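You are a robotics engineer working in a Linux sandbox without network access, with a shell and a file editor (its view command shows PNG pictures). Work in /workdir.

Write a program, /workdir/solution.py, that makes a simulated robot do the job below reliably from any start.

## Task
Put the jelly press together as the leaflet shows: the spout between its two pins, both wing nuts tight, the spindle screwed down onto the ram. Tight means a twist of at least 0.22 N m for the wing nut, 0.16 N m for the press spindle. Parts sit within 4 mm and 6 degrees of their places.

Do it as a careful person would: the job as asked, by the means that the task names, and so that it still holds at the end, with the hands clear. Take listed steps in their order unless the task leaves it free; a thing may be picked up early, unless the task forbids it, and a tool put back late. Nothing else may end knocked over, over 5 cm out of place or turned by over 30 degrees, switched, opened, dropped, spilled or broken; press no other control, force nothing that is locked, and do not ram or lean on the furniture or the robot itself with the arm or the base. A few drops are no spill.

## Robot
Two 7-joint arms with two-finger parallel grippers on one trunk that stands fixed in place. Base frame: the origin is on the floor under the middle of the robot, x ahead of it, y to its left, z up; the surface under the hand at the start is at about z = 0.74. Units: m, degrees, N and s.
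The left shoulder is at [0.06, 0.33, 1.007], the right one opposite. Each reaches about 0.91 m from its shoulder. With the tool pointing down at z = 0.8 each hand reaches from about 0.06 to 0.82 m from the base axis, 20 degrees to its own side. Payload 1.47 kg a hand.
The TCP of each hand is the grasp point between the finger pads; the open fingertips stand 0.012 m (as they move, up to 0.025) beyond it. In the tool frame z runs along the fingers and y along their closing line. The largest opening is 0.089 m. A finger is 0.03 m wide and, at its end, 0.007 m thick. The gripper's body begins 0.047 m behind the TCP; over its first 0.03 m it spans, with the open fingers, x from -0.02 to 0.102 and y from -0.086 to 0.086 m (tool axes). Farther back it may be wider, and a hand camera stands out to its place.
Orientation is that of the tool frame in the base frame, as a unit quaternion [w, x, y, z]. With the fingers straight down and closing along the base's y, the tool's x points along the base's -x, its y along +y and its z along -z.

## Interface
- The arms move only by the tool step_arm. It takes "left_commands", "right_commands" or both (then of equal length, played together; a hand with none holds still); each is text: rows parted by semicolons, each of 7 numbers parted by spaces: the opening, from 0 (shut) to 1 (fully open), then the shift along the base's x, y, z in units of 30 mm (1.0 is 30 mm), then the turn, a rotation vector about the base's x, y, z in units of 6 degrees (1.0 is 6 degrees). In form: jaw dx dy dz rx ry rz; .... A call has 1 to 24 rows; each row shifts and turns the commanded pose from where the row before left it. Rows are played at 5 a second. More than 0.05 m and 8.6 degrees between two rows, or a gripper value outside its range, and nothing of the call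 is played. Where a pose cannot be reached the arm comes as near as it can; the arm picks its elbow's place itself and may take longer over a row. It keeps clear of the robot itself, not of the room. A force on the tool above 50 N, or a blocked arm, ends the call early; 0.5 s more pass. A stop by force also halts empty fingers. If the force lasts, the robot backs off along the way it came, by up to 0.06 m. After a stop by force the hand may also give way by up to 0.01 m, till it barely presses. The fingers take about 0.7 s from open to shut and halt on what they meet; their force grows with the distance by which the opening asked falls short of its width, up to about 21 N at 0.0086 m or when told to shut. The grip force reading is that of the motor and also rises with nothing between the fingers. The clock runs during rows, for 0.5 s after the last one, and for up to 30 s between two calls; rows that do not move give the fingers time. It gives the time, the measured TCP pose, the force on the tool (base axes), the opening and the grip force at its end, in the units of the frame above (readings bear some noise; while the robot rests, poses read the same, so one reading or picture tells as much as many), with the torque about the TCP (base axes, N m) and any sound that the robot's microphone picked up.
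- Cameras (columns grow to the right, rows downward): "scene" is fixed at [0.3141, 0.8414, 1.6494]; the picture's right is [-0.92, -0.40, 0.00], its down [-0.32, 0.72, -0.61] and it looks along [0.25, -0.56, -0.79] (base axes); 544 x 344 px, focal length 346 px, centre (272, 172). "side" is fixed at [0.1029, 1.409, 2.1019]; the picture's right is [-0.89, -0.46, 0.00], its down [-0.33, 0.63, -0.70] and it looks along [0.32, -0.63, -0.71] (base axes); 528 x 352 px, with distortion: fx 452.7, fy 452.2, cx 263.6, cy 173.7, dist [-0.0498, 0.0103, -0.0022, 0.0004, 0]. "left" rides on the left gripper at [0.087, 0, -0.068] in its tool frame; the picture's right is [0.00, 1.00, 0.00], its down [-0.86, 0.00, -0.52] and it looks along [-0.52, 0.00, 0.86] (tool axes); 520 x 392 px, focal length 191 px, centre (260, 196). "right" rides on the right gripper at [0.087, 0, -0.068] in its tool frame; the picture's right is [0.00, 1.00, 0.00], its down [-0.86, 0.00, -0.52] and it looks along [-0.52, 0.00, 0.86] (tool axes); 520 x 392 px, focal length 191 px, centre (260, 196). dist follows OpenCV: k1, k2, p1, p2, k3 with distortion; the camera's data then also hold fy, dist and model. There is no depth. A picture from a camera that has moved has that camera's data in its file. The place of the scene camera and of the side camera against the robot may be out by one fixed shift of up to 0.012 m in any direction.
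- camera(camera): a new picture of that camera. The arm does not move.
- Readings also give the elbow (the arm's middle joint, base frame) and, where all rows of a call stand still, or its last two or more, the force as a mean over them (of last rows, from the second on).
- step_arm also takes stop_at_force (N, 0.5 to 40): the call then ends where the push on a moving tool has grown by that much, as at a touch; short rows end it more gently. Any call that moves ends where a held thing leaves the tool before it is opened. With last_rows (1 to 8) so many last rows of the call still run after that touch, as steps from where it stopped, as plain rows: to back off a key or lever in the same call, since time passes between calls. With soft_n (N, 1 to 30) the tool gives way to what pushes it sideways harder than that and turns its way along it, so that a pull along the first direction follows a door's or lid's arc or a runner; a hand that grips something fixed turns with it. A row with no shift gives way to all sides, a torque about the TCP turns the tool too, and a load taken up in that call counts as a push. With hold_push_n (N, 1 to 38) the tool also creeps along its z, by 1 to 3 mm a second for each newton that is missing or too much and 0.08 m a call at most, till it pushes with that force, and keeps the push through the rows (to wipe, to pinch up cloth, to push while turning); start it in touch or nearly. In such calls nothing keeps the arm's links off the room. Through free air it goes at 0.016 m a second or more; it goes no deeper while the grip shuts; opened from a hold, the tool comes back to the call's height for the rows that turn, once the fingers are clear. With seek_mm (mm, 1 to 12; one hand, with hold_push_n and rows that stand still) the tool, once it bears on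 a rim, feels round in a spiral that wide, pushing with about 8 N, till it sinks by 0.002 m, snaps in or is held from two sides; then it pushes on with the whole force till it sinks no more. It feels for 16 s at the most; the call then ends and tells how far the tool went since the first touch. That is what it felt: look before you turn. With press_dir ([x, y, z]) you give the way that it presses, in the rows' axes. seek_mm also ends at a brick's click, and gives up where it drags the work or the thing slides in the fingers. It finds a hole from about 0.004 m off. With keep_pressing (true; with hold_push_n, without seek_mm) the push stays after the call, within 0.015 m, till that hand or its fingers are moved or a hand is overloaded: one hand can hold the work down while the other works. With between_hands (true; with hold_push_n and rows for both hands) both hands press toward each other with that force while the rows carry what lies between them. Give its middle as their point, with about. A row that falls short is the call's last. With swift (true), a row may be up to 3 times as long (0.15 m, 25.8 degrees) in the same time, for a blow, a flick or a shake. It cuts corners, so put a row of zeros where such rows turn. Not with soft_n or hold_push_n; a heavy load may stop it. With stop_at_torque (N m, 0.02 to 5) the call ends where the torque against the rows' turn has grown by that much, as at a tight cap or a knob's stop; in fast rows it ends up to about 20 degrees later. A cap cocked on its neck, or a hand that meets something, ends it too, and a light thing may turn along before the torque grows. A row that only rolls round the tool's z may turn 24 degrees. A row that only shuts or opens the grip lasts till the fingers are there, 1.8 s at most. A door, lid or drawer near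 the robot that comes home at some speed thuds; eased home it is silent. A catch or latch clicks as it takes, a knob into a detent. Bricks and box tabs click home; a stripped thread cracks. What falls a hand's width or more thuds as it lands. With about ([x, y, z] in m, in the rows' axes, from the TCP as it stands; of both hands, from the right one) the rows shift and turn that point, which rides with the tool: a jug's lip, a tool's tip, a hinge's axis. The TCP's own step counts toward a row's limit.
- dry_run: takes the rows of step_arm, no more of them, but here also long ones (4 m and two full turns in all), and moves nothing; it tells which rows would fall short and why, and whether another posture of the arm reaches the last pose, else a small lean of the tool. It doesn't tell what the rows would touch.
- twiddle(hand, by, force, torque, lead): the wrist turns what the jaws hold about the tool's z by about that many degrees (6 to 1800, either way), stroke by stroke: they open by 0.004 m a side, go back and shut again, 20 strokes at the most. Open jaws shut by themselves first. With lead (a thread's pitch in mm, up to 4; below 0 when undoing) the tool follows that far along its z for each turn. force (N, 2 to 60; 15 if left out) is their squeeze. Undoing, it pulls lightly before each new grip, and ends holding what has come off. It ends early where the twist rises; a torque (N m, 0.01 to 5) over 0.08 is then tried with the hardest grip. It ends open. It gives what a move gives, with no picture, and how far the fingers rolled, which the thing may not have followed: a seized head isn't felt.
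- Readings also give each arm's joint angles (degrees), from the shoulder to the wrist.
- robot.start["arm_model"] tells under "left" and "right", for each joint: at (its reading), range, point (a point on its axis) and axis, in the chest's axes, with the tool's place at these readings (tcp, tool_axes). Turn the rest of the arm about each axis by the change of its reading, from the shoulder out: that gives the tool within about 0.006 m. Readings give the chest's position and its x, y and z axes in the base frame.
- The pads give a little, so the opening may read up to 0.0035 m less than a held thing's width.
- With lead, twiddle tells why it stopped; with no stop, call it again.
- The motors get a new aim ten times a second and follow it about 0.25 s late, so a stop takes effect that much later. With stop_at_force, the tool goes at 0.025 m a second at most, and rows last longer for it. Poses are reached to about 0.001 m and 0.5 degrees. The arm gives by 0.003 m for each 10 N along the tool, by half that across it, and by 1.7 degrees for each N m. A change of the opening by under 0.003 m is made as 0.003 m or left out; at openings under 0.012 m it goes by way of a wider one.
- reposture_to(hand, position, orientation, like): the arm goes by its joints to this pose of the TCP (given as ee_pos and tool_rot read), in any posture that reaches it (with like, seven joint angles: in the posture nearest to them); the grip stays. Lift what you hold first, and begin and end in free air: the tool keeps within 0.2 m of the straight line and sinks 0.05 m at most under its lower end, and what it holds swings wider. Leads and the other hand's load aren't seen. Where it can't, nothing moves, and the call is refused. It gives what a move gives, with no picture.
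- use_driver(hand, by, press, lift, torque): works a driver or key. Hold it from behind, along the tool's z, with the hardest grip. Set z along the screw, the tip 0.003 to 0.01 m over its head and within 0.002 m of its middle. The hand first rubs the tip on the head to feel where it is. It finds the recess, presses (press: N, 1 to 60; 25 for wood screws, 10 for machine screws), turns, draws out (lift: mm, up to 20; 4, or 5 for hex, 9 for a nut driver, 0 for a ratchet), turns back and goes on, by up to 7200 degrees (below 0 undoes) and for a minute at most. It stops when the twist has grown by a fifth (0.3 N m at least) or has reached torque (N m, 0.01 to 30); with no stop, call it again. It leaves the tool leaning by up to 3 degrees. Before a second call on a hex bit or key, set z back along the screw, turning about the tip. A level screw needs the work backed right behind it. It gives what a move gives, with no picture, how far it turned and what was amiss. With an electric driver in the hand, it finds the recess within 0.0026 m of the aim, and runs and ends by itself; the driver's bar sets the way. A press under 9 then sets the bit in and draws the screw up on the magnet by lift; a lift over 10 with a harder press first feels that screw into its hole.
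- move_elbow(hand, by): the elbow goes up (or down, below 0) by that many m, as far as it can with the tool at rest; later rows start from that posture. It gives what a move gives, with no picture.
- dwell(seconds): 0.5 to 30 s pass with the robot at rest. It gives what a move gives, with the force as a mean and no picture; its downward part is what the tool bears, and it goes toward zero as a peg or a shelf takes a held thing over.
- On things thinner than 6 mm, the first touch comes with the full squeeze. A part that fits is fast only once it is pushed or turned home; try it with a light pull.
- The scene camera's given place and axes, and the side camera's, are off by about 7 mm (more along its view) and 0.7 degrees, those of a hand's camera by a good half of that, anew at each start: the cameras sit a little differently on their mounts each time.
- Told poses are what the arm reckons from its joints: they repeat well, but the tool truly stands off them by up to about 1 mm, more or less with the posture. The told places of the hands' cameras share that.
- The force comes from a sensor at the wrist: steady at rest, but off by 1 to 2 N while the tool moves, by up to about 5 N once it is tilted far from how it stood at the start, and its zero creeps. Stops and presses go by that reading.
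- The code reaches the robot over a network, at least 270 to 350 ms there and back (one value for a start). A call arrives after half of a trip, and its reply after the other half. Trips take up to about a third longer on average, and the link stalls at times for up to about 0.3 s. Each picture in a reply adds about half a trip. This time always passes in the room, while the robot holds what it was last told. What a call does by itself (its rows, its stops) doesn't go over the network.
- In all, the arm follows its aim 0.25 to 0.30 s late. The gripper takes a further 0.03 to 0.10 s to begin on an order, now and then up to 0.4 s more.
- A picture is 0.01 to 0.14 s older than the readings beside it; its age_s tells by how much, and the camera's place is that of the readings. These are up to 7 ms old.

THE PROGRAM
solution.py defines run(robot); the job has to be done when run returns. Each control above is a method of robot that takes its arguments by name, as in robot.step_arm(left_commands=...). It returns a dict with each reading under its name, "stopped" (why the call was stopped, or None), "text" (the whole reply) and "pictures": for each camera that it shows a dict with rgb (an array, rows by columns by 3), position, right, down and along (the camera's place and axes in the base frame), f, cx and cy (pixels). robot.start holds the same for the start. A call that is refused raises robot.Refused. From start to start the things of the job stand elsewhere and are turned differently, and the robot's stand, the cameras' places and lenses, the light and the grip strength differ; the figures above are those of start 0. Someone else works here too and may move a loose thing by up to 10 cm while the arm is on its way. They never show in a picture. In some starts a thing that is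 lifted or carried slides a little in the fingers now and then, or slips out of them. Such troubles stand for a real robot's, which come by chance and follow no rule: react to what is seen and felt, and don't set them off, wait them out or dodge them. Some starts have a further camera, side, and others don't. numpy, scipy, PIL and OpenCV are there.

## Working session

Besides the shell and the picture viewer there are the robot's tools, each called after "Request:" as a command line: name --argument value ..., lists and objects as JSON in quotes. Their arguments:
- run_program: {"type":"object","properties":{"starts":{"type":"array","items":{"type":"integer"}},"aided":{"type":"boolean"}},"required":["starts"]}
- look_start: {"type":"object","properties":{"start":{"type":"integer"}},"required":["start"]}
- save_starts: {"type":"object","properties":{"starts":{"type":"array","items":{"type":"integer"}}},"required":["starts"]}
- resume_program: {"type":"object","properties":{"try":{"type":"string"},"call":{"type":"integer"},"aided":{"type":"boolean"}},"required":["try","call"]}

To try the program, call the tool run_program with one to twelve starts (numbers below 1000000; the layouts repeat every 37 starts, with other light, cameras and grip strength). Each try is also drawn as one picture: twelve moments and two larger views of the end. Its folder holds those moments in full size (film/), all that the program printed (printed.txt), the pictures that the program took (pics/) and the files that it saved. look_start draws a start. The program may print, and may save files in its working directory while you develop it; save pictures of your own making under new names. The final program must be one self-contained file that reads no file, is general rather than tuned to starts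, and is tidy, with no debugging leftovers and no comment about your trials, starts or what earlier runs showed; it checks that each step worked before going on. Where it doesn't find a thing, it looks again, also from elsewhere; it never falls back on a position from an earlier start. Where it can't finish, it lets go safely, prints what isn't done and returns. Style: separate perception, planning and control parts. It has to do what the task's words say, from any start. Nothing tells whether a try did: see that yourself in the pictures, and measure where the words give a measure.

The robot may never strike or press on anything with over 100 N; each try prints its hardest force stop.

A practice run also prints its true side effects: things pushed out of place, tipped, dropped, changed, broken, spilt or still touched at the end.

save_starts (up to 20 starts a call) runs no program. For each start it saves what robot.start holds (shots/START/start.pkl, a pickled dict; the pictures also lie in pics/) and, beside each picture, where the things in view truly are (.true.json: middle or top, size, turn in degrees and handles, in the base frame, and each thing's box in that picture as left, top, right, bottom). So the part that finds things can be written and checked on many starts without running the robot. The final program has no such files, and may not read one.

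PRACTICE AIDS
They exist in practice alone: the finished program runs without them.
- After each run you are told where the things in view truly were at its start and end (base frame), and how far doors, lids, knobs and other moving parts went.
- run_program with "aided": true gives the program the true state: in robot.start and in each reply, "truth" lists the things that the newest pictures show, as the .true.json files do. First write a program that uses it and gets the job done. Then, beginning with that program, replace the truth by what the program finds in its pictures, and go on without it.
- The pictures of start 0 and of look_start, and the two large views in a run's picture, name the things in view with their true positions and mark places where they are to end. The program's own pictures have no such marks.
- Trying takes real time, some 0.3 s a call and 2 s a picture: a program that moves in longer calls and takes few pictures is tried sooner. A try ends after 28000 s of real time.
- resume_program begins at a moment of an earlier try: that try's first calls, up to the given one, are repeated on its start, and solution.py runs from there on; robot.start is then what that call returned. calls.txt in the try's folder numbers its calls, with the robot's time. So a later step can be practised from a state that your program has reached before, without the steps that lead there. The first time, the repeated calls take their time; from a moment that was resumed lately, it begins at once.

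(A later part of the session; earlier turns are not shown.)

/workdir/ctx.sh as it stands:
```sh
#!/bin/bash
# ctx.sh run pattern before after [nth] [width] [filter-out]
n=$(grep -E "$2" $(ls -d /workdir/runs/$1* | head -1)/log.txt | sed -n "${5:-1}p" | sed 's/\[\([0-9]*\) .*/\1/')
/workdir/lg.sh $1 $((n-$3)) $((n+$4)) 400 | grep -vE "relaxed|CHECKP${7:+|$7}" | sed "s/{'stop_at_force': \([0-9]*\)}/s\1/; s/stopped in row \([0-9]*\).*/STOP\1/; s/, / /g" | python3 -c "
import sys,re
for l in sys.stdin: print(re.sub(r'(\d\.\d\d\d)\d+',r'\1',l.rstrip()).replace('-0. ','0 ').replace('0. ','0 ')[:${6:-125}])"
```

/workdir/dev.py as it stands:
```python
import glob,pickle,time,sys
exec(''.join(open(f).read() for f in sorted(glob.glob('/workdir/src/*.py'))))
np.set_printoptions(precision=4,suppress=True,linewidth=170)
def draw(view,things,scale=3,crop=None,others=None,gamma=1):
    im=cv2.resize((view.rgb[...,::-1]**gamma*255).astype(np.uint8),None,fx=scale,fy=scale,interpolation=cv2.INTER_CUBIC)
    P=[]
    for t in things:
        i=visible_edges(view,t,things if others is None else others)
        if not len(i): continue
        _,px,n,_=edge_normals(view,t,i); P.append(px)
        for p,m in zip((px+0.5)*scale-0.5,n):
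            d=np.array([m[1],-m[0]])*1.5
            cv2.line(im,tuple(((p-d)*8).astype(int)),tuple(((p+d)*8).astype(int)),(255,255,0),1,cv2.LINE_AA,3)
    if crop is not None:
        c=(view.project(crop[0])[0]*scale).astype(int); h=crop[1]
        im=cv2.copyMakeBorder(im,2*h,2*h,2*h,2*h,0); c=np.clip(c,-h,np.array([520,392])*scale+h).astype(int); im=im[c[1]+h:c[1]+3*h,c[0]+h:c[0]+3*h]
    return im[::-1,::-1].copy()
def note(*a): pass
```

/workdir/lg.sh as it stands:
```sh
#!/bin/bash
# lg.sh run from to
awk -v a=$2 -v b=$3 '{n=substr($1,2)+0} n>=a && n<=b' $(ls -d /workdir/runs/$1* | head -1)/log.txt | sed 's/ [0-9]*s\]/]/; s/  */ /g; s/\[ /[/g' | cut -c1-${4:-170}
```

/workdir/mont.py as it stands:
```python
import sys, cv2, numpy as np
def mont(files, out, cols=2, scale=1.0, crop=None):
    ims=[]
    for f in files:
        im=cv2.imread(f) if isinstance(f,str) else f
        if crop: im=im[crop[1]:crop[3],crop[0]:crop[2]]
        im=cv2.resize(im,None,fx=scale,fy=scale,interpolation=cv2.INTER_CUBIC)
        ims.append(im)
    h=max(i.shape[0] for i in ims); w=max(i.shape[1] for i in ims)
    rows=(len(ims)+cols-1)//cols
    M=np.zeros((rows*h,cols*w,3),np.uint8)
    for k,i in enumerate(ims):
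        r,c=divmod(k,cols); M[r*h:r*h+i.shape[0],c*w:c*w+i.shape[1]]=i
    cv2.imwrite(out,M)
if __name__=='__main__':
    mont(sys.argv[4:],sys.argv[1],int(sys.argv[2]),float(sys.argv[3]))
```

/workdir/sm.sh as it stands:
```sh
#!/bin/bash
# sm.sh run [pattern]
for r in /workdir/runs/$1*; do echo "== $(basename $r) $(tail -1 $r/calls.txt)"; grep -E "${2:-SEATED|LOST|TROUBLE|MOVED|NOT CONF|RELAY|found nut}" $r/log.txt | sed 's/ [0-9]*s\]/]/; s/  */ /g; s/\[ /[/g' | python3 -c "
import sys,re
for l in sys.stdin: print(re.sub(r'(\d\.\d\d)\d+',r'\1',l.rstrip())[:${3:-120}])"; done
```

```bash
cd /workdir && ls runs | grep 038; ./lg.sh 038_start265 300 400 200 | grep -v "^\[[0-9]*\] \. " | cut -c1-190 | head -90
```

```text
038_start259
038_start261
038_start265
038_start270
038_start276
038_start282
038_start291
038_start295
[300] confirm stave 0.260 [-0.102 0.182 0. ] 0.390 [2.182 1.784 0. ] [0. 0. 3.676]
[302] confirm stave 0.390 [-0.315 -0.053 0. ] 0.530 [-0.016 -0.032 0. ] [0. 0. -3.57]
[307] inhand stave 0.700 0.700 [-0. -0. -0.1] [0. -0. -0.] 
[310] inhand stave 0.620 0.610 [-0. -0. -0.] [0. 0. -0.] 
[310] confirm ring 0.570 [0.385 0.107 0. ] 0.570 [0.497 0.158 0.074] [0. 0. -0.056]
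[310] off [0.024 0.341 174.039] [0.146 0.138 0.209]
[313] inhand stave 0.670 0.680 [-0. -0. -0.1] [0. -0. -0.] 
[313] confirm ring 0.530 [-0.195 -0.289 0. ] 0.530 [-0.208 -0.306 0.047] [0. 0. 0.068]
[313] off [0.412 -0.981 33.839] [-0.55 -0.324 -0.324]
[316] inhand stave 0.710 0.710 [-0. -0. -0.1] [0. -0. -0.] 
[316] confirm ring 0.550 [-0.107 0.309 0.001] 0.560 [-0.09 0.46 0.417] [0. 0. -0.094]
[316] off [-0.003 -0.03 18.201] [0.058 -0.264 0.169]
[318] LEFT 0.401
[321] confirm stave 0.330 [-0.007 -0.004 -0. ] 0.350 [-0.362 -0.959 -1.084] [-0.34 -0.214 -0.495]
[321] SEATED stave True [-0.006 -0.005 -0. ] [-0.013 -0. -0.007]
[321] CHECKPOINT ['stave']
[321] CHECKPOINT ['stave']
[321] TAKE left stave [0.382 0.063 0.755] tilt 90 lean 35 width 0.012 opening 0.026
[323] confirm stave 0.430 [0.125 -0.031 0. ] 0.360 [0.243 -0.339 0. ] [0. -0. 0.375]
[325] confirm stave 0.500 [-0.205 -0.049 0. ] 0.500 [-0.223 -0.061 0. ] [0. 0. 0.425]
[330] inhand stave 0.610 0.620 [-0. 0. 0.] [-0. 0. 0.] 
[333] inhand stave 0.530 0.580 [-0.5 -0. -0.3] [0. 0. -0.] 
[333] off [0.2 0.195 115.719] [0.182 0.072 -0.218]
[336] inhand stave 0.630 0.640 [-0.1 -0. -0. ] [0. -0. -0.] 
[336] off [0.375 -0.03 20.551] [-0.014 -0.378 0.288]
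[339] inhand stave 0.620 0.620 [0. -0. 0.] [-0. 0. -0.] 
[339] off [0.878 -0.453 3.733] [-0.021 -0.298 0.239]
[341] LEFT 0.731
[343] RELAY to [0.51 0.425 0.74 ] 0.000
[350] recheck stand 0.310 0.340 [0.788 -0.869 0. ]
[350] recheck yoke 0.590 0.600 [-0.232 -0.11 0. ]
[350] recheck ring 0.200 0.500 [4.06 -0.961 0.129]
[350] recheck pan 0.270 0.480 [-28.118 -0.137 0.141]
[350] recheck stave 0.220 0.360 [-11.599 11.437 0.561]
[350] recheck stave 0.110 0.320 [19.671 6.18 1.049]
[350] recheck stave 0.180 0.260 [4.615 -1.086 0.089]
[350] recheck stave 0.190 0.300 [9.722 -2.218 -0.456]
[350] found stave [((0.55), ([0.51 , 0.426, 0.788]), 0), ((0.03), ([0.487, 0.403, 0.755]), 90), ((0.03), ([0.514, 0.43 , 0.759]), 86)]
[350] found stave [((0.25), ([0.609, 0.26 , 0.825]), 34), ((0.21), ([0.671, 0.233, 0.811]), 167)]
[350] CHECKPOINT ['stave']
[350] TAKE left stave [0.51 0.426 0.788] tilt 0 lean 0 width 0.012 opening 0.034
[352] confirm stave 0.470 [0.123 -0.179 0. ] 0.480 [0.099 -0.561 0. ] [0. 0. -0.819]
[354] confirm stave 0.570 [-0.377 0.115 0. ] 0.570 [-0.454 0.22 0. ] [0. 0. -0.273]
[359] inhand stave 0.570 0.580 [-0. 0. -0.] [0. 0. 0.] 
[361] inhand stave 0.520 0.540 [-0. 0. -0.] [0. 0. 0.] 
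[361] confirm ring 0.180 [0.404 -0.107 0. ] 0.220 [1.402 -0.509 -0.111] [0. 0. 0.21]
[361] off [-0.478 -0.819 120.63 ] [-0.042 -0.071 0.026]
[365] inhand stave 0.530 0.540 [-0. 0. -0.] [0. 0. 0.] 
[365] confirm ring 0.200 [0.113 -0.02 0. ] 0.220 [0.849 -1.014 -0.181] [0. 0. -1.419]
[365] off [-0.417 -0.27 110.303] [-0.087 -0.023 0.069]
[369] inhand stave 0.530 0.550 [-0. 0. -0.1] [-0. 0. 0.] 
[369] confirm ring 0.210 [0.11 -0.172 0. ] 0.220 [0.508 -0.517 0.175] [0. 0. -0.405]
[369] off [0.035 -0.056 110.664] [0.216 -0.134 0.025]
[373] inhand stave 0.510 0.520 [-0. 0. -0.] [0. 0. 0.] 
[373] confirm ring 0.200 [0.062 -0.047 0. ] 0.210 [0.37 -0.438 0.163] [0. 0. -0.439]
[373] off [0.2 0.009 110.164] [0.084 -0.109 0.059]
[373] LOST something is in the way of the stave
[373] CHECKPOINT ['stave']
[375] inhand stave 0.540 0.550 [-0. 0. -0.1] [0. 0. 0.] 
[375] off [-0.827 0.006 170.497] [-0.064 0.315 -0.121]
[378] inhand stave 0.580 0.580 [-0. 0. -0.1] [-0. 0. 0.] 
[378] off [0.234 0.371 44.983] [0.285 0.093 0.39 ]
[381] inhand stave 0.570 0.570 [-0. 0. -0.] [-0. -0. 0.] 
[381] off [-0.935 -0.266 29.107] [-0.184 0.28 -0.122]
[383] LEFT 0.700
[392] recheck stand 0.310 0.310 [0.177 0.029 0. ]
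[392] recheck yoke 0.590 0.600 [-0.241 -0.125 0. ]
[392] recheck ring 0.230 0.500 [2.281 -0.407 0.055]
[392] recheck pan 0.290 0.500 [-28.344 -0.162 0.228]
[392] recheck stave 0.220 0.320 [-7.15 7.605 0.371]
[392] recheck stave 0.120 0.350 [20.407 5.442 0.66 ]
[392] recheck stave 0.180 0.260 [4.154 0.042 0.02 ]
[392] recheck stave 0.200 0.290 [9.182 -1.773 -0.19 ]
[392] found stave [((0.55), ([0.511, 0.425, 0.788]), 0), ((0.03), ([0.536, 0.41 , 0.757]), 88), ((0.03), ([0.526, 0.42 , 0.757]), 94)]
[392] found stave [((0.28), ([0.612, 0.257, 0.825]), 29), ((0.16), ([0.604, 0.325, 0.823]), 0)]
[399] recheck stand 0.180 0.260 [-0.992 0.748 0. ]
[399] recheck yoke 0.530 0.550 [-0.472 0.267 0. ]
[399] recheck ring 0.350 0.560 [1.722 -0.699 -0.107]
[399] recheck pan 0.460 0.480 [0.602 0.12 0.356]
[399] recheck stave 0.390 0.410 [0.428 0.257 -0.556]
[399] recheck stave 0.320 0.430 [1.214 0.171 -0.139]
[399] recheck stave 0.450 0.470 [0.03 0.021 -0.04 ]
[399] recheck stave 0.400 0.410 [0.181 0.222 -0.595]
[399] recheck stave 0.460 0.480 [0.302 0.521 -0.16 ]
[399] recheck stave 0.410 0.420 [0.343 0.239 -0.216]
[399] recheck stave 0.410 0.450 [1.019 -0.353 0.031]
[399] recheck stave 0.550 0.570 [-0.384 0.253 0. ]
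[399] found stave [((0.28), ([0.609, 0.194, 0.827]), 0), ((0.04), ([0.683, 0.202, 0.787]), 89)]
[399] TAKE left stave [0.511 0.425 0.788] tilt 0 lean 0 width 0.012 opening 0.034
```

```bash
cd /workdir && cat src/c_fit.py | sed -n 1,351p
```

```text
# =============================================================================================
# Perception: pictures, and fitting part models to their edges
# =============================================================================================

CAMERA_ON_TOOL = np.array([[0.0, -0.8560, -0.5170, 0.0866],
                           [1.0, 0.0, 0.0, 0.0],
                           [0.0, -0.5170, 0.8560, -0.0674],
                           [0.0, 0.0, 0.0, 1.0]])

# How a pose may be off: each column is one likely shift and turn, in the base's axes.
FLAT = np.diag([0.02, 0.02, 0, 0, 0, 0.3])
ROUND = np.diag([0.02, 0.02, 0, 0, 0, 0])
LOOSE = np.diag([0.02, 0.02, 0.01, 0.2, 0.2, 0.3])
UPWARD = np.diag([0, 0, MM, 0, 0, 0])

# How a camera may be off, in its own axes, once its picture of the fingers is right.
MOUNT_SPREAD = np.diag([0.5 * MM, 0.5 * MM, 1.5 * MM] + [0.4 * DEG] * 3)
MOUNT_SPREAD[:3, 3:] = np.cross(carry(inverse(CAMERA_ON_TOOL), 0.005 * Z), 0.4 * DEG * np.eye(3)).T

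# How each paint looks against the table: the mean and spread of its brightness; then for redness
# and for yellowness the value at the table's brightness, its slope with brightness, its spread.
PALETTE = {
    "table": (0.0, 0.25, 0.0, -0.07, 0.018, -0.01, -0.22, 0.04),
    "green": (-0.55, 0.45, -0.29, 0.35, 0.11, -0.22, -0.29, 0.05),
    "white": (0.33, 0.22, -0.04, -0.07, 0.025, -0.27, -0.19, 0.045),
    "grey": (-0.6, 0.55, -0.09, 0.02, 0.04, -0.375, -0.04, 0.06),
    "black": (-1.8, 0.45, -0.09, 0.0, 0.035, -0.38, 0.0, 0.05),
    "oak": (-0.8, 0.48, 0.12, -0.12, 0.036, -0.025, -0.27, 0.056),
    "walnut": (-0.9, 0.42, 0.17, -0.13, 0.04, -0.2, -0.2, 0.06),
    "red": (-1.2, 0.53, 0.13, -0.515, 0.1, -0.14, -0.18, 0.08),
}


class Thing:
    """A part in the room: its kind, its model and where it is believed to be."""

    def __init__(self, kind, pose, shape=None):
        self.kind, self.pose = kind, pose
        self.shape = shape or SHAPES[kind]
        self.fitted = False

    @property
    def middle(self):
        return carry(self.pose, self.shape.middle)

    @property
    def cloud(self):
        return carry(self.pose, self.shape.cloud)

    def moved(self, pose):
        return Thing(self.kind, pose, self.shape)

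    def entry(self, starts, ends, grow=-0.3 * MM):
        """The share of each way, from start to end, after which it enters the thing; else 1."""
        starts = np.broadcast_to(starts, ends.shape)
        ways, offsets = ends - starts, self.middle - starts
        along = np.clip(np.sum(ways * offsets, 1) / np.sum(ways * ways, 1), 0, 1)
        near = norm(ways * along[:, None] - offsets) < self.shape.radius + abs(grow)
        shares = np.ones(len(ends))
        if near.any():
            back = inverse(self.pose)
            shares[near] = self.shape.entry(carry(back, starts[near]), carry(back, ends[near]), grow)
        return shares


def ground_under(things, points, top=TABLE + 0.06):
    """The height of what lies under each point, from a given height down."""
    ends = points * (1, 1, 0) + TABLE * Z
    shares = [thing.entry(ends + (top - TABLE) * Z, ends, 0) for thing in things]
    return top + (TABLE - top) * np.min([np.ones(len(points))] + shares, 0)


class Lens:
    """How a hand's camera truly sits against its told place."""

    def __init__(self):
        self.error, self.hands = np.eye(4), {}


class View:
    """One picture from a hand's camera."""

    def __init__(self, picture, lens, opening):
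        self.rgb = np.asarray(picture["rgb"], np.float32) / 255
        self.lens, self.opening = lens, opening
        self.focal = picture["f"]
        self.centre = np.array([picture["cx"], picture["cy"]]) - 0.5
        self.told = np.eye(4)
        self.told[:3] = np.array([picture[k] for k in ("right", "down", "along", "position")]).T
        left, _, right = np.linalg.svd(self.told[:3, :3])
        self.told[:3, :3] = left @ right

    @property
    def tool(self):
        return self.told @ inverse(CAMERA_ON_TOOL)

    @property
    def pose(self):
        return self.told @ self.lens.error

    @property
    def eye(self):
        return origin(self.pose)

    def project(self, points):
        """Pixel places and depths of points."""
        local = carry(inverse(self.pose), points)
        depth = np.maximum(local[..., 2], 1e-3)
        return self.centre + self.focal * local[..., :2] / depth[..., None], depth

    def slopes(self, points):
        """How the pixel places of points change as these move: one 2 x 3 matrix for each."""
        pixels, depth = self.project(points)
        axes = self.pose[:3, :3].T
        return ((self.focal * axes[:2] - (pixels - self.centre)[..., None] * axes[2])
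                / depth[:, None, None])

    def at_height(self, pixels, z):
        """Where the rays through pixels meet a level plane."""
        flat = (np.asarray(pixels, float) - self.centre) / self.focal
        rays = np.concatenate([flat, np.ones_like(flat[..., :1])], -1) @ self.pose[:3, :3].T
        return self.eye + rays * ((z - self.eye[2]) / np.minimum(rays[..., 2], -1e-3))[..., None]

    def sample(self, image, pixels, how=cv2.INTER_LINEAR):
        grid = np.asarray(pixels, np.float32)
        flat = grid.reshape(-1, 2)
        padded = np.zeros((-(-len(flat) // 512) * 512 + 512, 2), np.float32)
        padded[:len(flat)] = flat
        values = cv2.remap(image, padded.reshape(-1, 512, 2), None, how,
                           borderMode=cv2.BORDER_REPLICATE)
        return values.reshape(-1, *image.shape[2:])[:len(flat)].reshape(
            grid.shape[:-1] + image.shape[2:])

    def silhouette(self, solids, pose):
        mask = np.zeros(self.rgb.shape[:2], np.uint8)
        pixels, depth = self.project(carry(pose, np.vstack(solids)))
        pixels = np.c_[(pixels * 8).round(), depth > 0.01].astype(np.int32)
        for corners in np.split(pixels, np.cumsum([len(s) for s in solids[:-1]])):
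            corners = corners[corners[:, 2] > 0, :2]
            if len(corners) > 2:
                cv2.fillConvexPoly(mask, cv2.convexHull(corners), 1, shift=3)
        return mask

    def covered(self, things, margin=1):
        """The pixels that things cover, with a margin in pixels."""
        mask = np.zeros(self.rgb.shape[:2], np.uint8)
        for thing in things:
            mask |= self.silhouette(thing.shape.solids, thing.pose)
        return cv2.dilate(mask, np.ones((2 * margin + 1,) * 2, np.uint8))

    @property
    def hand(self):
        """The pixels that the camera's own gripper covers."""
        shape = gripper(self.opening)
        if shape not in self.lens.hands:
            mask = self.silhouette(shape.solids[:9], self.tool)
            self.lens.hands[shape] = cv2.dilate(mask, np.ones((9, 9), np.uint8))
        return self.lens.hands[shape]

    def tones(self):
        """Each pixel's brightness, redness and yellowness, as logarithms, against the table's."""
        red, green, blue = np.log(cv2.GaussianBlur(self.rgb, (3, 3), 0.6) + 0.03).transpose(2, 0, 1)
        tones = np.dstack([(red + green + blue) / 3, red - green, green - blue])
        some = tones[::3, ::3][self.hand[::3, ::3] == 0]
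        table = np.array([-0.5, 0.09, 0.41])
        for spread in ((0.6, 0.13, 0.17), (0.5, 0.07, 0.1), (0.5, 0.05, 0.08)):
            alike = some[norm((some - table) / spread) < 1]
            if len(alike) > 100:
                table = np.median(alike, 0)
        return (tones - table).astype(np.float32)

    @cached_property
    def paints(self):
        """For each paint, how likely each pixel is to show it; a speck is unlike its surround."""
        light, red, yellow = self.tones().transpose(2, 0, 1)
        noise = 1 + 0.5 * np.minimum(light, 0) ** 2
        odds = {}
        for name, (mean, spread, *lines) in PALETTE.items():
            square = ((light - mean) / spread) ** 2
            for tone, (at, slope, width) in zip((red, yellow), (lines[:3], lines[3:])):
                square += ((tone - at - slope * light) / (width * noise)) ** 2
            odds[name] = (1 + square / 8) ** -5.5 / (spread * lines[2] * lines[5] * noise ** 2)
        total = sum(odds.values()) + 2
        paints = {name: value / total for name, value in odds.items()}
        surround = cv2.medianBlur((self.rgb * 255).astype(np.uint8), 41) / np.float32(255)
        contrast = np.log((cv2.GaussianBlur(self.rgb, (3, 3), 0.6) + 0.1) / (surround + 0.1))
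        paints["speck"] = 1 - np.exp(-np.sum(contrast ** 2, -1) / np.float32(0.12))
        return {name: (255 * share).astype(np.uint8) for name, share in paints.items()}

    def paint(self, names, pixels=None):
        """How likely some pixels, or all, are to show any of the named paints."""
        return sum(self.paints[name] if pixels is None else self.sample(self.paints[name], pixels)
                   for name in names) / np.float32(255)

    def imagined(self, tool):
        """The same camera at another pose of the tool, to tell what it would show."""
        other = copy.copy(self)
        other.told = tool @ CAMERA_ON_TOOL
        return other

    def shows(self, points, others=()):
        """Which points lie in the picture, clear of the gripper and of other things."""
        pixels, depth = self.project(points)
        limit = np.array(self.rgb.shape[1::-1]) - 5
        seen = (depth > 0.03) & np.all((pixels > 4) & (pixels < limit), -1)
        seen &= self.sample(self.hand, pixels, cv2.INTER_NEAREST) == 0
        for other in others:
            seen[seen] = other.entry(self.eye, points[seen]) == 1
        return seen


def visible_edges(view, thing, others):
    """Indices of the thing's edge points that should show in the view."""
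    index = thing.shape.outline(carry(inverse(thing.pose), view.eye))
    points = carry(thing.pose, thing.shape.edges.points[index])
    return index[view.shows(points, [o for o in others if o is not thing])]


def edge_normals(view, thing, index):
    """Edge points in the room, their pixel places, picture normals and the normals' slopes."""
    points = carry(thing.pose, thing.shape.edges.points[index])
    slopes = view.slopes(points)
    tangent = np.einsum("nij,nj->ni", slopes, thing.shape.edges.along[index] @ thing.pose[:3, :3].T)
    normal = unit(tangent[:, ::-1] * (1, -1))
    return points, view.project(points)[0], normal, np.einsum("ni,nij->nj", normal, slopes)


def find_edges(view, pixels, normal, reach):
    """Offset and contrast of the likeliest picture edge across each expected one."""
    steps = np.arange(-np.ceil(2 * reach) - 2, np.ceil(2 * reach) + 2.1, 0.5)
    line = pixels[:, None] + steps[:, None] * normal[:, None]
    side = (normal[:, ::-1] * (1, -1))[:, None]
    colours = sum(view.sample(view.rgb, line + k * side, cv2.INTER_CUBIC) for k in (-1, 0, 1)) / 3
    light = 0.15 + (colours[:, 3:] + colours[:, :-3]).mean(-1) / 2
    contrast = norm(colours[:, 3:] - colours[:, :-3])
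    steps = steps[:-3] + 0.75
    before, here, after = contrast[:, :-2], contrast[:, 1:-1], contrast[:, 2:]
    relative = here / light[:, 1:-1]
    merit = np.where((here >= before) & (here > after),
                     relative / (relative + 0.4) * np.exp(-0.5 * (steps[1:-1] / reach) ** 2), 0)
    best = np.arange(len(pixels)), merit.argmax(1)
    bend = np.minimum((before - 2 * here + after)[best], -1e-6)
    offset = steps[1:-1][best[1]] + np.clip(0.25 * (before - after)[best] / bend, -0.25, 0.25)
    return offset, np.where(merit[best] > 0, relative[best], 0)


def aim_lens(views):
    """Shift the lens of some pictures with open jaws till the fingers show where they are."""
    view, fingers = views[0], Thing("fingers", views[0].tool, open_fingertips())
    light = np.percentile([each.rgb.mean(-1) for each in views], 75, 0)
    light = np.clip(3 * light / np.median(light) - 1, 0, 1).astype(np.float32)
    edges = fingers.shape.edges
    first, second = (np.sum(normals * (origin(CAMERA_ON_TOOL) - edges.points), 1) > 0
                     for normals in (edges.first, edges.second))
    rim = np.flatnonzero((first != second) & (edges.points[:, 2] > -0.02))
    for step, count, blur in ((3, 6, 4), (1, 3, 1.5), (0.3, 3, 1), (0.1, 3, 1)):
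        shifts = box(*[step * np.arange(-count, count + 1)] * 3)
        points, _, normal, _ = edge_normals(view, fingers, rim)
        pixels = view.project(points - shifts[:, None] @ view.pose[:3, :3].T)[0]
        outer, inner = (view.sample(cv2.GaussianBlur(light, (0, 0), blur), pixels + side * normal)
                        for side in (blur, -blur))
        view.lens.error = view.lens.error @ shift(*shifts[np.abs(outer - inner).sum(1).argmax()])
    view.lens.hands.clear()


def twist_rows(slopes, points, centre):
    return np.hstack([slopes, np.cross(points - centre, slopes)])


def twisted(pose, step, centre):
    return shift(*step[:3]) @ turned_about(centre, step[3:]) @ pose


def fit(things, spreads, views, others=(), reaches=(4, 2.8, 2, 1.4, 1, 1), lenses=()):
    """Move things, and any given lenses, until their edges lie on those in the pictures.

    Each round looks for edges within one of the reaches, in pixels.
    """
    spread = block_diag(*spreads, *[MOUNT_SPREAD] * len(lenses))
    total, shown = np.zeros(len(spread)), {}
    for count, reach in enumerate(reaches):
        matrix, vector = np.zeros((len(spread),) * 2), np.zeros(len(spread))
        for (i, thing), view in itertools.product(enumerate(things), views):
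            if count % 3 == 0:
                shown[i, view] = visible_edges(view, thing, {*things, *others})
            if len(shown[i, view]) < 4:
                continue
            points, pixels, normal, slopes = edge_normals(view, thing, shown[i, view])
            offset, contrast = find_edges(view, pixels, normal, reach)
            weight = (contrast ** 2 / (contrast ** 2 + 0.05)
                      / (1 + (offset / (0.6 * reach)) ** 2) ** 2 / reach ** 2)
            rows = np.zeros((len(points), len(spread)))
            rows[:, 6 * i:6 * i + 6] = twist_rows(slopes, points, thing.middle)
            if view.lens in lenses:
                k = 6 * (len(things) + lenses.index(view.lens))
                rows[:, k:k + 6] = -twist_rows(slopes @ view.pose[:3, :3],
                                               carry(inverse(view.pose), points), 0)
            matrix += rows.T @ (rows * weight[:, None])
            vector += rows.T @ (offset * weight)
        step = np.linalg.solve(spread.T @ matrix @ spread + np.eye(len(spread)),
                               spread.T @ vector - total)
        total += step
        moves = (spread @ step).reshape(-1, 6)
        for thing, move in zip(things, moves):
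            thing.pose = twisted(thing.pose, move, thing.middle)
        for lens, move in zip(lenses, moves[len(things):]):
            lens.error = lens.error @ twisted(np.eye(4), move, np.zeros(3))


def hinge(thing, point, vector):
    """The shift and turn of a thing's middle as it turns a little about a point."""
    return np.r_[np.cross(vector, thing.middle - point), vector]


def play_in_hand(thing, tool):
    """How a held thing may be off: it slides down; a wide one also sags and skews on the pads."""
    pads, axes = carry(tool, 0.018 * Z), tool[:3, :3].T
    sag = np.cross(thing.middle - pads, -Z) * 1.5 * DEG / 0.06
    skew = DEG * (1.0 if thing.shape.radius > 0.06 else 0.05)
    return np.array([np.r_[Z * MM, 0, 0, 0], hinge(thing, pads, sag),
                     np.r_[axes[0] * (0.1 * MM + 0.05 * skew), 0, 0, 0],
                     np.r_[axes[1] * (0.05 * MM + 0.02 * skew), 0, 0, 0],
                     hinge(thing, pads, axes[1] * skew), hinge(thing, pads, axes[2] * skew)]).T


def edge_support(thing, views, others=()):
    """The share of the thing's expected edges that the pictures confirm, and their number."""
    marks = [np.zeros(0)]
    for view in views:
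        index = visible_edges(view, thing, others)
        if len(index):
            _, pixels, normal, _ = edge_normals(view, thing, index)
            offset, contrast = find_edges(view, pixels, normal, 1.0)
            marks.append(contrast ** 2 / (contrast ** 2 + 0.03) * np.exp(-(offset / 1.0) ** 2))
    marks = np.concatenate(marks)
    return marks.sum() / (len(marks) + 5), len(marks)


def find_disc(view, guess, radius, reach):
    """The middle of the plainest and clearest level disc within some reach of a guess."""
    offsets = reach / 20 * box(range(-20, 21), range(-20, 21), (0,)) / MM
    spots = guess + offsets[norm(offsets) < reach]
    middle, inner, outer = (
        view.sample(view.rgb, view.project(spots[:, None] + circle(share * radius))[0],
                    cv2.INTER_CUBIC) for share in (0, 0.73, 1.33))
    face = (middle + inner).mean(1, keepdims=True) / 2
    rim, blots = (norm(inner - other) / (0.15 + face.mean(-1)) for other in (outer, face))
    scores = np.mean(rim / (rim + 0.25) - blots / (blots + 0.25), 1)
    return spots[np.argmax(scores - 0.07 * (norm(spots - guess) / reach) ** 2)]
```

```bash
cd /workdir && ./sm.sh 038_start261 "TAKE.*spindle|LOST|LEFT -" 150 | tail -22; ./ctx.sh 038_start261 "spindle does not go in" 36 0 1 190
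```

```text
== 038_start261 969 2320.3 s reposture_to
[209] LEFT -0.29
[254] LEFT -0.18
[280] LOST the stave does not look seated
[329] LEFT -1.25
[355] LEFT -0.20
[400] LEFT -1.03
[522] LEFT -0.23
[791] TAKE right spindle [0.85 -0.17 0.76] tilt 90 lean 45 width 0.05 opening 0.07
[822] TAKE left spindle [0.50 -0.30 0.75] tilt 74 lean 41 width 0.04 opening 0.07
[869] LEFT -3.64
[880] LOST the spindle does not go in
[844] . l 3x[0 0 0 0 0 0.] {'hold_push_n': 6 'seek_mm': 4 'press_dir': [-0.0 -0.0 -1.0]} p [659.5 274.4 992.3] F [0.1 -0.7 0.2] T [0.01 -0.03 0.04] w48.8 g19 STOP3
[845] . l 14x[0 0 0 0 0 -45.] {'hold_push_n': 4 'press_dir': [-0.0 -0.0 -1.0] 'about': [0.014 -0.015 -0.077]} p [675.4 280.5 991.7] F [0.6 -0.1 3.1] T [-0.11 -0.08 0.04] w48.8 g18
[846] . l 8x[0 0 6. 0 0 0.] s7 p [675.2 279.5 996.4] F [-0.1 -0.2 -1.3] T [0.02 -0.03 0.02] w48.8 g19
[847] . l 11x[-20.1 -1.8 30.7 1.7 -1.7 46.1] p [655. 278.2 1027.5] F [-0.2 -0.2 -1.2] T [0.03 -0.04 0.03] w48.8 g18
[848] inhand spindle 0.520 0.540 [0 0 -0.] [0 0 -0.]
[848] confirm yoke 0.570 [-0.137 -0.032 0 ] 0.560 [-0.218 -0.206 0.075] [0 0 -0.046]
[848] off [-0.882 0.136 30.891] [0.155 0.022 -0.415]
[849] . l 3x[0.5 -0.7 0 -0.1 0.1 0.4] p [654.7 276.6 1027. ] F [-0.1 -0.1 -1.1] T [0.03 0.0 0.02] w48.8 g19
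[850] . l 4x[0.8 0.9 -7.4 -0.2 0.1 0 ] s4 p [656.5 277.9 1019.7] F [0.2 -0.5 -1.1] T [0.07 0.03 0.04] w48.8 g18
[851] inhand spindle 0.500 0.530 [0 0 -0.] [0 0 -0.]
[851] confirm yoke 0.570 [-0.085 -0.047 0 ] 0.550 [-0.168 -0.196 0.088] [0 0 0.101]
[851] off [0.312 0.715 23.526] [-0.309 0.121 -0.018]
[852] . l 3x[-1.2 -0.4 0 0.1 -0.3 0 ] p [654.9 278.1 1019.5] F [-0.2 -0.9 -1.6] T [0.08 -0.06 0.09] w48.8 g19
[853] . l 6x[0.4 -0.6 -16.4 0.2 0.3 0 ] s4 p [655.1 276.5 1003. ] F [0.0 -0.3 -1.1] T [0.05 0.0 0.04] w48.8 g19
[854] inhand spindle 0.520 0.540 [0 0 -0.] [0 0 -0.]
[854] confirm yoke 0.590 [0.036 -0.025 0 ] 0.600 [0.128 0.027 0.168] [0 0 -0.114]
[854] off [0.429 -0.48 6.772] [0.177 0.163 0.036]
[855] . l 3x[0.1 1. 0.2 -0.2 0 0 ] s4 p [655.4 278.6 1003.6] F [0.2 -0.4 -1.4] T [0.05 -0.01 0.04] w48.8 g19
[856] . l 16x[0 0 -14. 0 0 0.] s3 p [655.9 278.8 998.6] F [0.2 -0.5 0.1] T [0.04 -0.03 0.05] w48.8 g18 STOP8
[856] LEFT 2.513
[857] . l 3x[0 0 0 0 0 0.] {'hold_push_n': 6 'seek_mm': 4 'press_dir': [-0.0 -0.0 -1.0]} p [657.6 280.4 990.8] F [0.2 -0.6 0.5] T [0.05 -0.07 0.06] w48.8 g18 STOP3
[858] . l 14x[0 0 0 0 0 -45.] {'hold_push_n': 4 'press_dir': [-0.0 -0.0 -1.0] 'about': [0.014 -0.015 -0.076]} p [673.8 286.1 989.8] F [1.4 -0.4 3.3] T [-0.16 -0.07 0.04] w48.5 g19
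[859] . l 8x[0 0 6. 0 0 0.] s7 p [673.2 286. 993.3] F [0.0 -0.1 -1.6] T [0.0 -0.01 0.01] w48.5 g19
[860] . l 11x[-18. -8.5 33.9 2. -1.4 45.6] p [654.5 276.9 1027. ] F [0.2 -0.4 -1.4] T [0.05 0.01 0.02] w48.5 g18
[861] inhand spindle 0.420 0.510 [1.4 0 -1.8] [0 0 -0.] MOVED
[861] confirm yoke 0.560 [-0.04 -0.082 0 ] 0.590 [-0.084 -0.559 0.087] [0 0 0.016]
[861] off [0.065 -0.726 32.7 ] [-0.144 -0.074 -0.192]
[862] . l 3x[0.4 0.3 0 0.2 -0.1 0.2] p [655.8 277.7 1026.6] F [-0.2 -0.2 -1.2] T [0.04 -0.03 0.03] w48.5 g18
[863] . l 4x[-0.9 -0.5 -9.3 0.2 -0.1 0.1] s4 p [654.4 277.8 1017.3] F [0.0 -0.2 -1.2] T [0.04 -0.02 0.02] w48.5 g18
[864] inhand spindle 0.520 0.520 [0 0 -0.] [0 0 -0.]
[864] confirm yoke 0.560 [-0.005 -0.034 0 ] 0.550 [-0.071 -0.149 0.104] [0 0 0.034]
[864] off [-0.55 0.061 23.334] [0.338 -0.062 0.294]
[865] . l 3x[0.8 -0.1 0 -0.2 0.3 -0.3] p [655.2 277. 1017.2] F [-0.1 -0.5 -1.4] T [0.05 -0.04 0.05] w48.5 g19
[866] . l 6x[0 0.7 -16.2 0 -0.2 0.2] s4 p [656.1 278.2 1001.9] F [0.0 -0.3 -1.0] T [0.06 0.01 0.03] w48.5 g19
[867] inhand spindle 0.520 0.530 [0 0 -0.] [0 0 -0.]
[867] confirm yoke 0.570 [0.28 -0.044 0 ] 0.570 [0.421 0.012 0.146] [0 0 -0.004]
[867] off [0.169 1.048 7.452] [-0.089 -0.001 0.215]
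[868] . l 3x[-0.9 -0.6 -0.4 0.1 -0.1 -0.2] s4 p [654.6 276.9 1001.6] F [-0.2 -0.6 -1.3] T [0.08 -0.04 0.06] w48.5 g19
[869] . l 16x[0 0 -14. 0 0 0.] s3 p [654.6 277.2 990.8] F [-0.2 -0.3 0.2] T [0.02 -0.09 0.06] w48.5 g18 STOP14
[869] LEFT -3.643
[870] . l 14x[0 0 0 0 0 -45.] {'hold_push_n': 4 'press_dir': [-0.0 -0.0 -1.0] 'about': [0.014 -0.013 -0.075]} p [668.4 283.4 990.6] F [1.2 -0.2 2.9] T [-0.16 -0.07 0.04] w48.5 g18
[871] . l 8x[0 0 6. 0 0 0.] s7 p [668.1 283.5 993.8] F [0.2 -0.6 -1.4] T [0.05 0.01 -0.01] w48.5 g19
[872] . l 11x[-12.9 -5.9 31.7 0.3 -1.3 45.1] p [654.7 277.7 1025.5] F [0.1 -0.3 -1.2] T [0.05 0.01 0.02] w48.5 g18
[873] inhand spindle 0.490 0.500 [0 0 -0.] [0 0 0.]
[873] confirm yoke 0.550 [-0.023 0.003 0 ] 0.550 [0.039 0.063 0.067] [0 0 -0.181]
[873] off [-0.056 -0.201 31.685] [-0.083 -0.178 0.175]
[874] . l 3x[0.3 -0.1 0 0.2 0.1 -0.2] p [655.9 278.5 1025.3] F [-0.1 -0.4 -1.2] T [0.05 -0.03 0.05] w48.5 g19
[875] . l 4x[-0.9 -0.9 -8.4 0.2 0 -0.1] s4 p [654.7 277.1 1017. ] F [0.1 -0.6 -1.3] T [0.08 0.0 0.05] w48.5 g19
[876] inhand spindle 0.490 0.500 [0 0 -0.] [0 0 -0.]
[876] confirm yoke 0.560 [-0.03 -0.018 0 ] 0.560 [-0.108 -0.108 0.125] [0 0 -0.012]
[876] off [-0.418 -0.817 23.154] [0.121 0.155 -0.045]
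[877] . l 3x[0.8 0.5 0 -0.2 0 0 ] p [655.4 277.6 1016.9] F [-0.1 -0.3 -1.4] T [0.03 -0.02 0.03] w48.5 g18
[878] . l 6x[0.1 0 -16.1 -0.3 0 0 ] s4 p [655.9 276.9 1000.8] F [0.1 -0.5 -1.3] T [0.05 -0.01 0.04] w48.5 g18
[879] inhand spindle 0.490 0.540 [1.2 0 -1.4] [0 0 0.] MOVED
[879] confirm yoke 0.580 [0.046 0.054 0 ] 0.580 [0.113 0.437 0.111] [0 0 0.02]
[879] off [0.764 0.274 8.732] [0.109 -0.282 -0.115]
[880] . l 3x[-0.4 0.2 -1.6 0.1 0.3 0.1] s4 p [655.5 277.8 998.9] F [0.1 -0.1 -1.2] T [0.04 0.01 0.02] w48.5 g19
[880] LOST the spindle does not go in
```

```bash
cd /workdir && for s in 270 282 295; do echo $s; ./ctx.sh 038_start$s "TAKE.*spindle" 0 24 1 170 "inhand|confirm" | grep -A7 -E "LEFT|TAKE" | grep -E "TAKE|LEFT|hold_push|s7|s3" ; done
```

```text
270
[961] TAKE left spindle [0.54 -0.101 0.788] tilt 0 lean 0 width 0.048 opening 0.070
[981] LEFT 0.599
[982] . l 3x[0 0 0 0 0 0.] {'hold_push_n': 6 'seek_mm': 4 'press_dir': [-0.0 -0.0 -1.0]} p [567.2 290.7 1003.8] F [7.5 -1.9 1.9] T [0.15 0.19 -0.02] w48.4 g28
[983] . l 14x[0 0 0 0 0 -45.] {'hold_push_n': 4 'press_dir': [-0.0 -0.0 -1.0] 'about': [-0.000 -0.000 -0.084]} p [567.2 289.9 1003.1] F [3.5 -1.4 2.3] T [0.02 -0.06 0.05]
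[984] . l 8x[0 0 6. 0 0 0.] s7 p [567.2 290 1003.1] F [1.2 -0.9 -0.8] T [0.1 0.05 0.04] w48.4 g28 STOP7
282
[845] TAKE right spindle [0.91 -0.214 0.764] tilt 90 lean 45 width 0.015 opening 0.037
[865] LEFT 2.428
295
[876] TAKE right spindle [0.756 -0.292 0.764] tilt 90 lean 0 width 0.052 opening 0.074
[896] LEFT 0.407
```

```bash
cd /workdir && export OMP_NUM_THREADS=1 && ./ctx.sh 038_start261 "TAKE left spindle" 2 22 1 170 | cut -c1-170; cat show.py; python show.py runs/038_start261 828,867,879 3 150 0.05
```

```text
[820] . r 10x[7.3 -7.3 -0.2 -0.2 0.2 -59.2] p [519.7 -317.6 979.4] F [1.3 1.6 0.7] T [-0.21 0.16 -0.02] w88.8 g0
[821] recheck board 0.550 0.570 [0.072 0.479 0 ]
[821] found spindle [((0.5) ([0.508 -0.306 0.758]) 74)]
[822] . r 23x[-219.6 -232.6 100.4 -0.2 0.2 109.8] p [300.7 -549.5 1079.8] F [1.3 1.6 0.5] T [-0.22 0.16 -0.02] w88.8 g0
[822] TAKE left spindle [0.508 -0.306 0.758] tilt 74 lean 41 width 0.048 opening 0.070
[823] . l 22x[179.3 -689.1 0 -35.7 24.6 82.7] p [478.4 -140.2 1079. ] F [0.2 -0.5 -0.5] T [0.04 0.0 -0.01] w70.0 g0
[824] . l 5x[34.2 -131.8 0.5 -7.1 9.9 13.6] p [512.1 -272.7 1079.9] F [0.0 -0.4 -0.5] T [0.02 -0.01 0.01] w70.0 g0
[825] confirm spindle 0.320 [0.045 0.213 0 ] 0.390 [0.319 1.213 0 ] [0 0 0.397]
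[826] . l 15x[0.6 2.1 -237.3 -0.1 0.3 0.1] p [513.2 -270.5 842.7] F [-0.2 -0.2 -0.7] T [-0.04 -0.05 0.04] w70.0 g0
[827] confirm spindle 0.330 [0.078 0.024 0 ] 0.500 [-4.232 1.773 0 ] [0 0 -8.581]
[828] . l 5x[1.1 0.5 -4.2 0.2 -0.1 -8.4] p [514. -269.2 837.9] F [0.4 -0.7 -0.3] T [0.07 0.03 -0.04] w70.0 g0
[829] . l 13x[0.3 -0.8 -54.2 0.1 0 -0.3] {'stop_at_force': np.int64(6)} p [514.2 -271.1 784.7] F [-0.3 -0.4 -0.3] T [0.02 -0.04 0.04] w70.0 g0
[830] . l 3x[0 0 0 0 0 0.] p [514.7 -271. 785.5] F [-0.3 -0.9 1.8] T [0.05 -0.04 -0.02] w50.2 g21
[831] . l 9x[0 0 30 0 0 0.] s8 p [514. -270.7 814.7] F [0.1 -0.3 -1.7] T [-0.02 0.01 -0.01] w50.2 g20
[832] inhand spindle 0.480 0.670 [0.3 -0.3 0.7] [-0.3 -0.6 -0.1]
[833] . l 22x[80.8 313.4 213. 1.5 -12.6 -8.8] p [594.9 43.3 1028. ] F [0.0 -0.2 -1.4] T [0.04 0.0 0.01] w50.2 g21
[834] . l 13x[60.5 234.5 -0.3 28. -68.6 -54.9] p [656.3 278.1 1027.5] F [-0.1 -0.2 -1.4] T [0.02 -0.04 0.03] w50.2 g20
[835] inhand spindle 0.650 0.670 [0 0 0.] [0 0 -0.]
[835] confirm yoke 0.540 [-0.144 -0.083 0 ] 0.570 [-0.321 -0.795 0.102] [0 0 0.129]
[835] off [1.42 0.63 31.5 ] [0.009 -0.418 -0.108]
[836] . l 3x[-1.1 0.2 0 0.3 0.3 0.1] p [655.2 277.9 1027.3] F [-0.2 -0.6 -1.6] T [0.06 -0.07 0.07] w50.2 g21
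[837] . l 4x[0 0.4 -8.1 0 -0.1 0.1] s4 p [655.1 277.8 1019.4] F [0.4 -0.6 -1.0] T [0.11 0.04 0.04] w50.2 g20
[838] inhand spindle 0.620 0.630 [0 0 0.] [0 0 -0.]
[838] confirm yoke 0.570 [0.072 -0.092 0 ] 0.570 [0.059 -0.757 0.096] [0 0 0.023]
[838] off [-0.253 -0.125 23.017] [0.032 0.117 -0.139]
[839] . l 3x[0.2 0 0 -0.1 -0.1 0.1] p [655.2 277.9 1019.5] F [0.1 -0.6 -1.0] T [0.1 0.02 0.04] w50.2 g21
[840] . l 6x[0 -0.1 -16.2 0 -0.1 0.1] s4 p [655.1 277.9 1003.7] F [-0.2 -0.9 -1.2] T [0.11 -0.04 0.08] w50.2 g21
[841] inhand spindle 0.640 0.640 [0 0 0.] [0 0 -0.]
[841] confirm yoke 0.540 [0.111 -0.135 0 ] 0.560 [0.161 -0.406 0.177] [0 0 -0.054]
[841] off [0.344 0.238 7.726] [-0.013 -0.353 0.41 ]
[842] . l 3x[0 -0.2 -0.6 0.3 0.2 -0.4] s4 p [655.5 277.7 1002.6] F [0.0 -0.3 -1.0] T [0.06 0.0 0.03] w50.2 g21
[843] . l 16x[0 0 -14. 0 0 0.] s3 p [655.7 277.9 1001.3] F [0.0 -0.5 0.1] T [0.05 -0.04 0.04] w50.2 g21 STOP5
[843] LEFT 5.148
[844] . l 3x[0 0 0 0 0 0.] {'hold_push_n': 6 'seek_mm': 4 'press_dir': [-0.0 -0.0 -1.0]} p [659.5 274.4 992.3] F [0.1 -0.7 0.2] T [0.01 -0.03 0.04] w48.8 g19 STOP3
"""show.py run call[,call..] [scale] [crop half px] [kind]: the program's pictures with the beliefs at the next look overlaid"""
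from dev import *
from mont import mont
import os
def getview(run,c):
    d='/workdir/runs/'+run; m=pickle.load(open(f'{d}/v_{c}.pkl','rb'))
    L=Lens(); L.error=m['lens']; t=m['told']
    v=View(dict(rgb=cv2.imdecode(m['png'],1)[...,::-1],f=m['focal'],cx=m['centre'][0]+.5,cy=m['centre'][1]+.5,right=t[:3,0],down=t[:3,1],along=t[:3,2],position=t[:3,3]),L,m['opening'])
    return v,[Thing(k,p) for k,p in m.get('after',m['things'])]
if __name__=='__main__':
    run=sys.argv[1]; sc=float(sys.argv[3]) if len(sys.argv)>3 else 1.5; h=int(sys.argv[4]) if len(sys.argv)>4 else 0; ims=[]
    for c in sys.argv[2].split(','):
        v,K=getview(run,int(c.rstrip('r')))
        if v is None: continue
        tip=carry(v.tool,(0,0,float(sys.argv[5]) if len(sys.argv)>5 else 0.04))
        ims.append(draw(v,[] if c.endswith('r') else K,sc,(tip,h) if h else None))
    mont(ims,'v/a.png',max(1,min(len(ims),int(1900/ims[0].shape[1]))),1)Traceback (most recent call last):
  File "/workdir/show.py", line 13, in <module>
    v,K=getview(run,int(c.rstrip('r')))
        ~~~~~~~^^^^^^^^^^^^^^^^^^^^^^^^
  File "/workdir/show.py", line 6, in getview
    d='/workdir/runs/'+run; m=pickle.load(open(f'{d}/v_{c}.pkl','rb'))
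                                          ~~~~^^^^^^^^^^^^^^^^^^^^^^^
FileNotFoundError: [Errno 2] No such file or directory: '/workdir/runs/runs/038_start261/v_828.pkl'
```

```bash
cd /workdir && export OMP_NUM_THREADS=1 && python show.py 038_start261 841r,841,848r,848,867r,867 3.5 85 0.05
```

```text
(no output)
```

View /workdir/v/a.png

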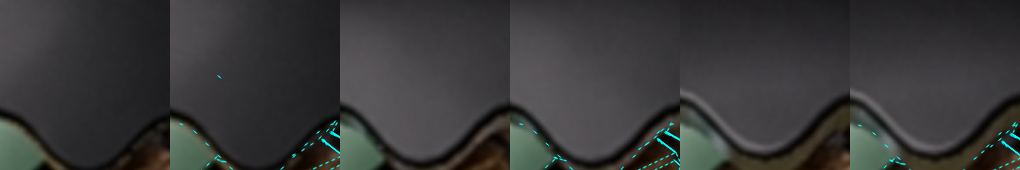

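```bash
cd /workdir && export OMP_NUM_THREADS=1 && python show.py 038_start261 841r,841,848r,848,867r,867 2.2 235 0.03
```

```text
(no output)
```

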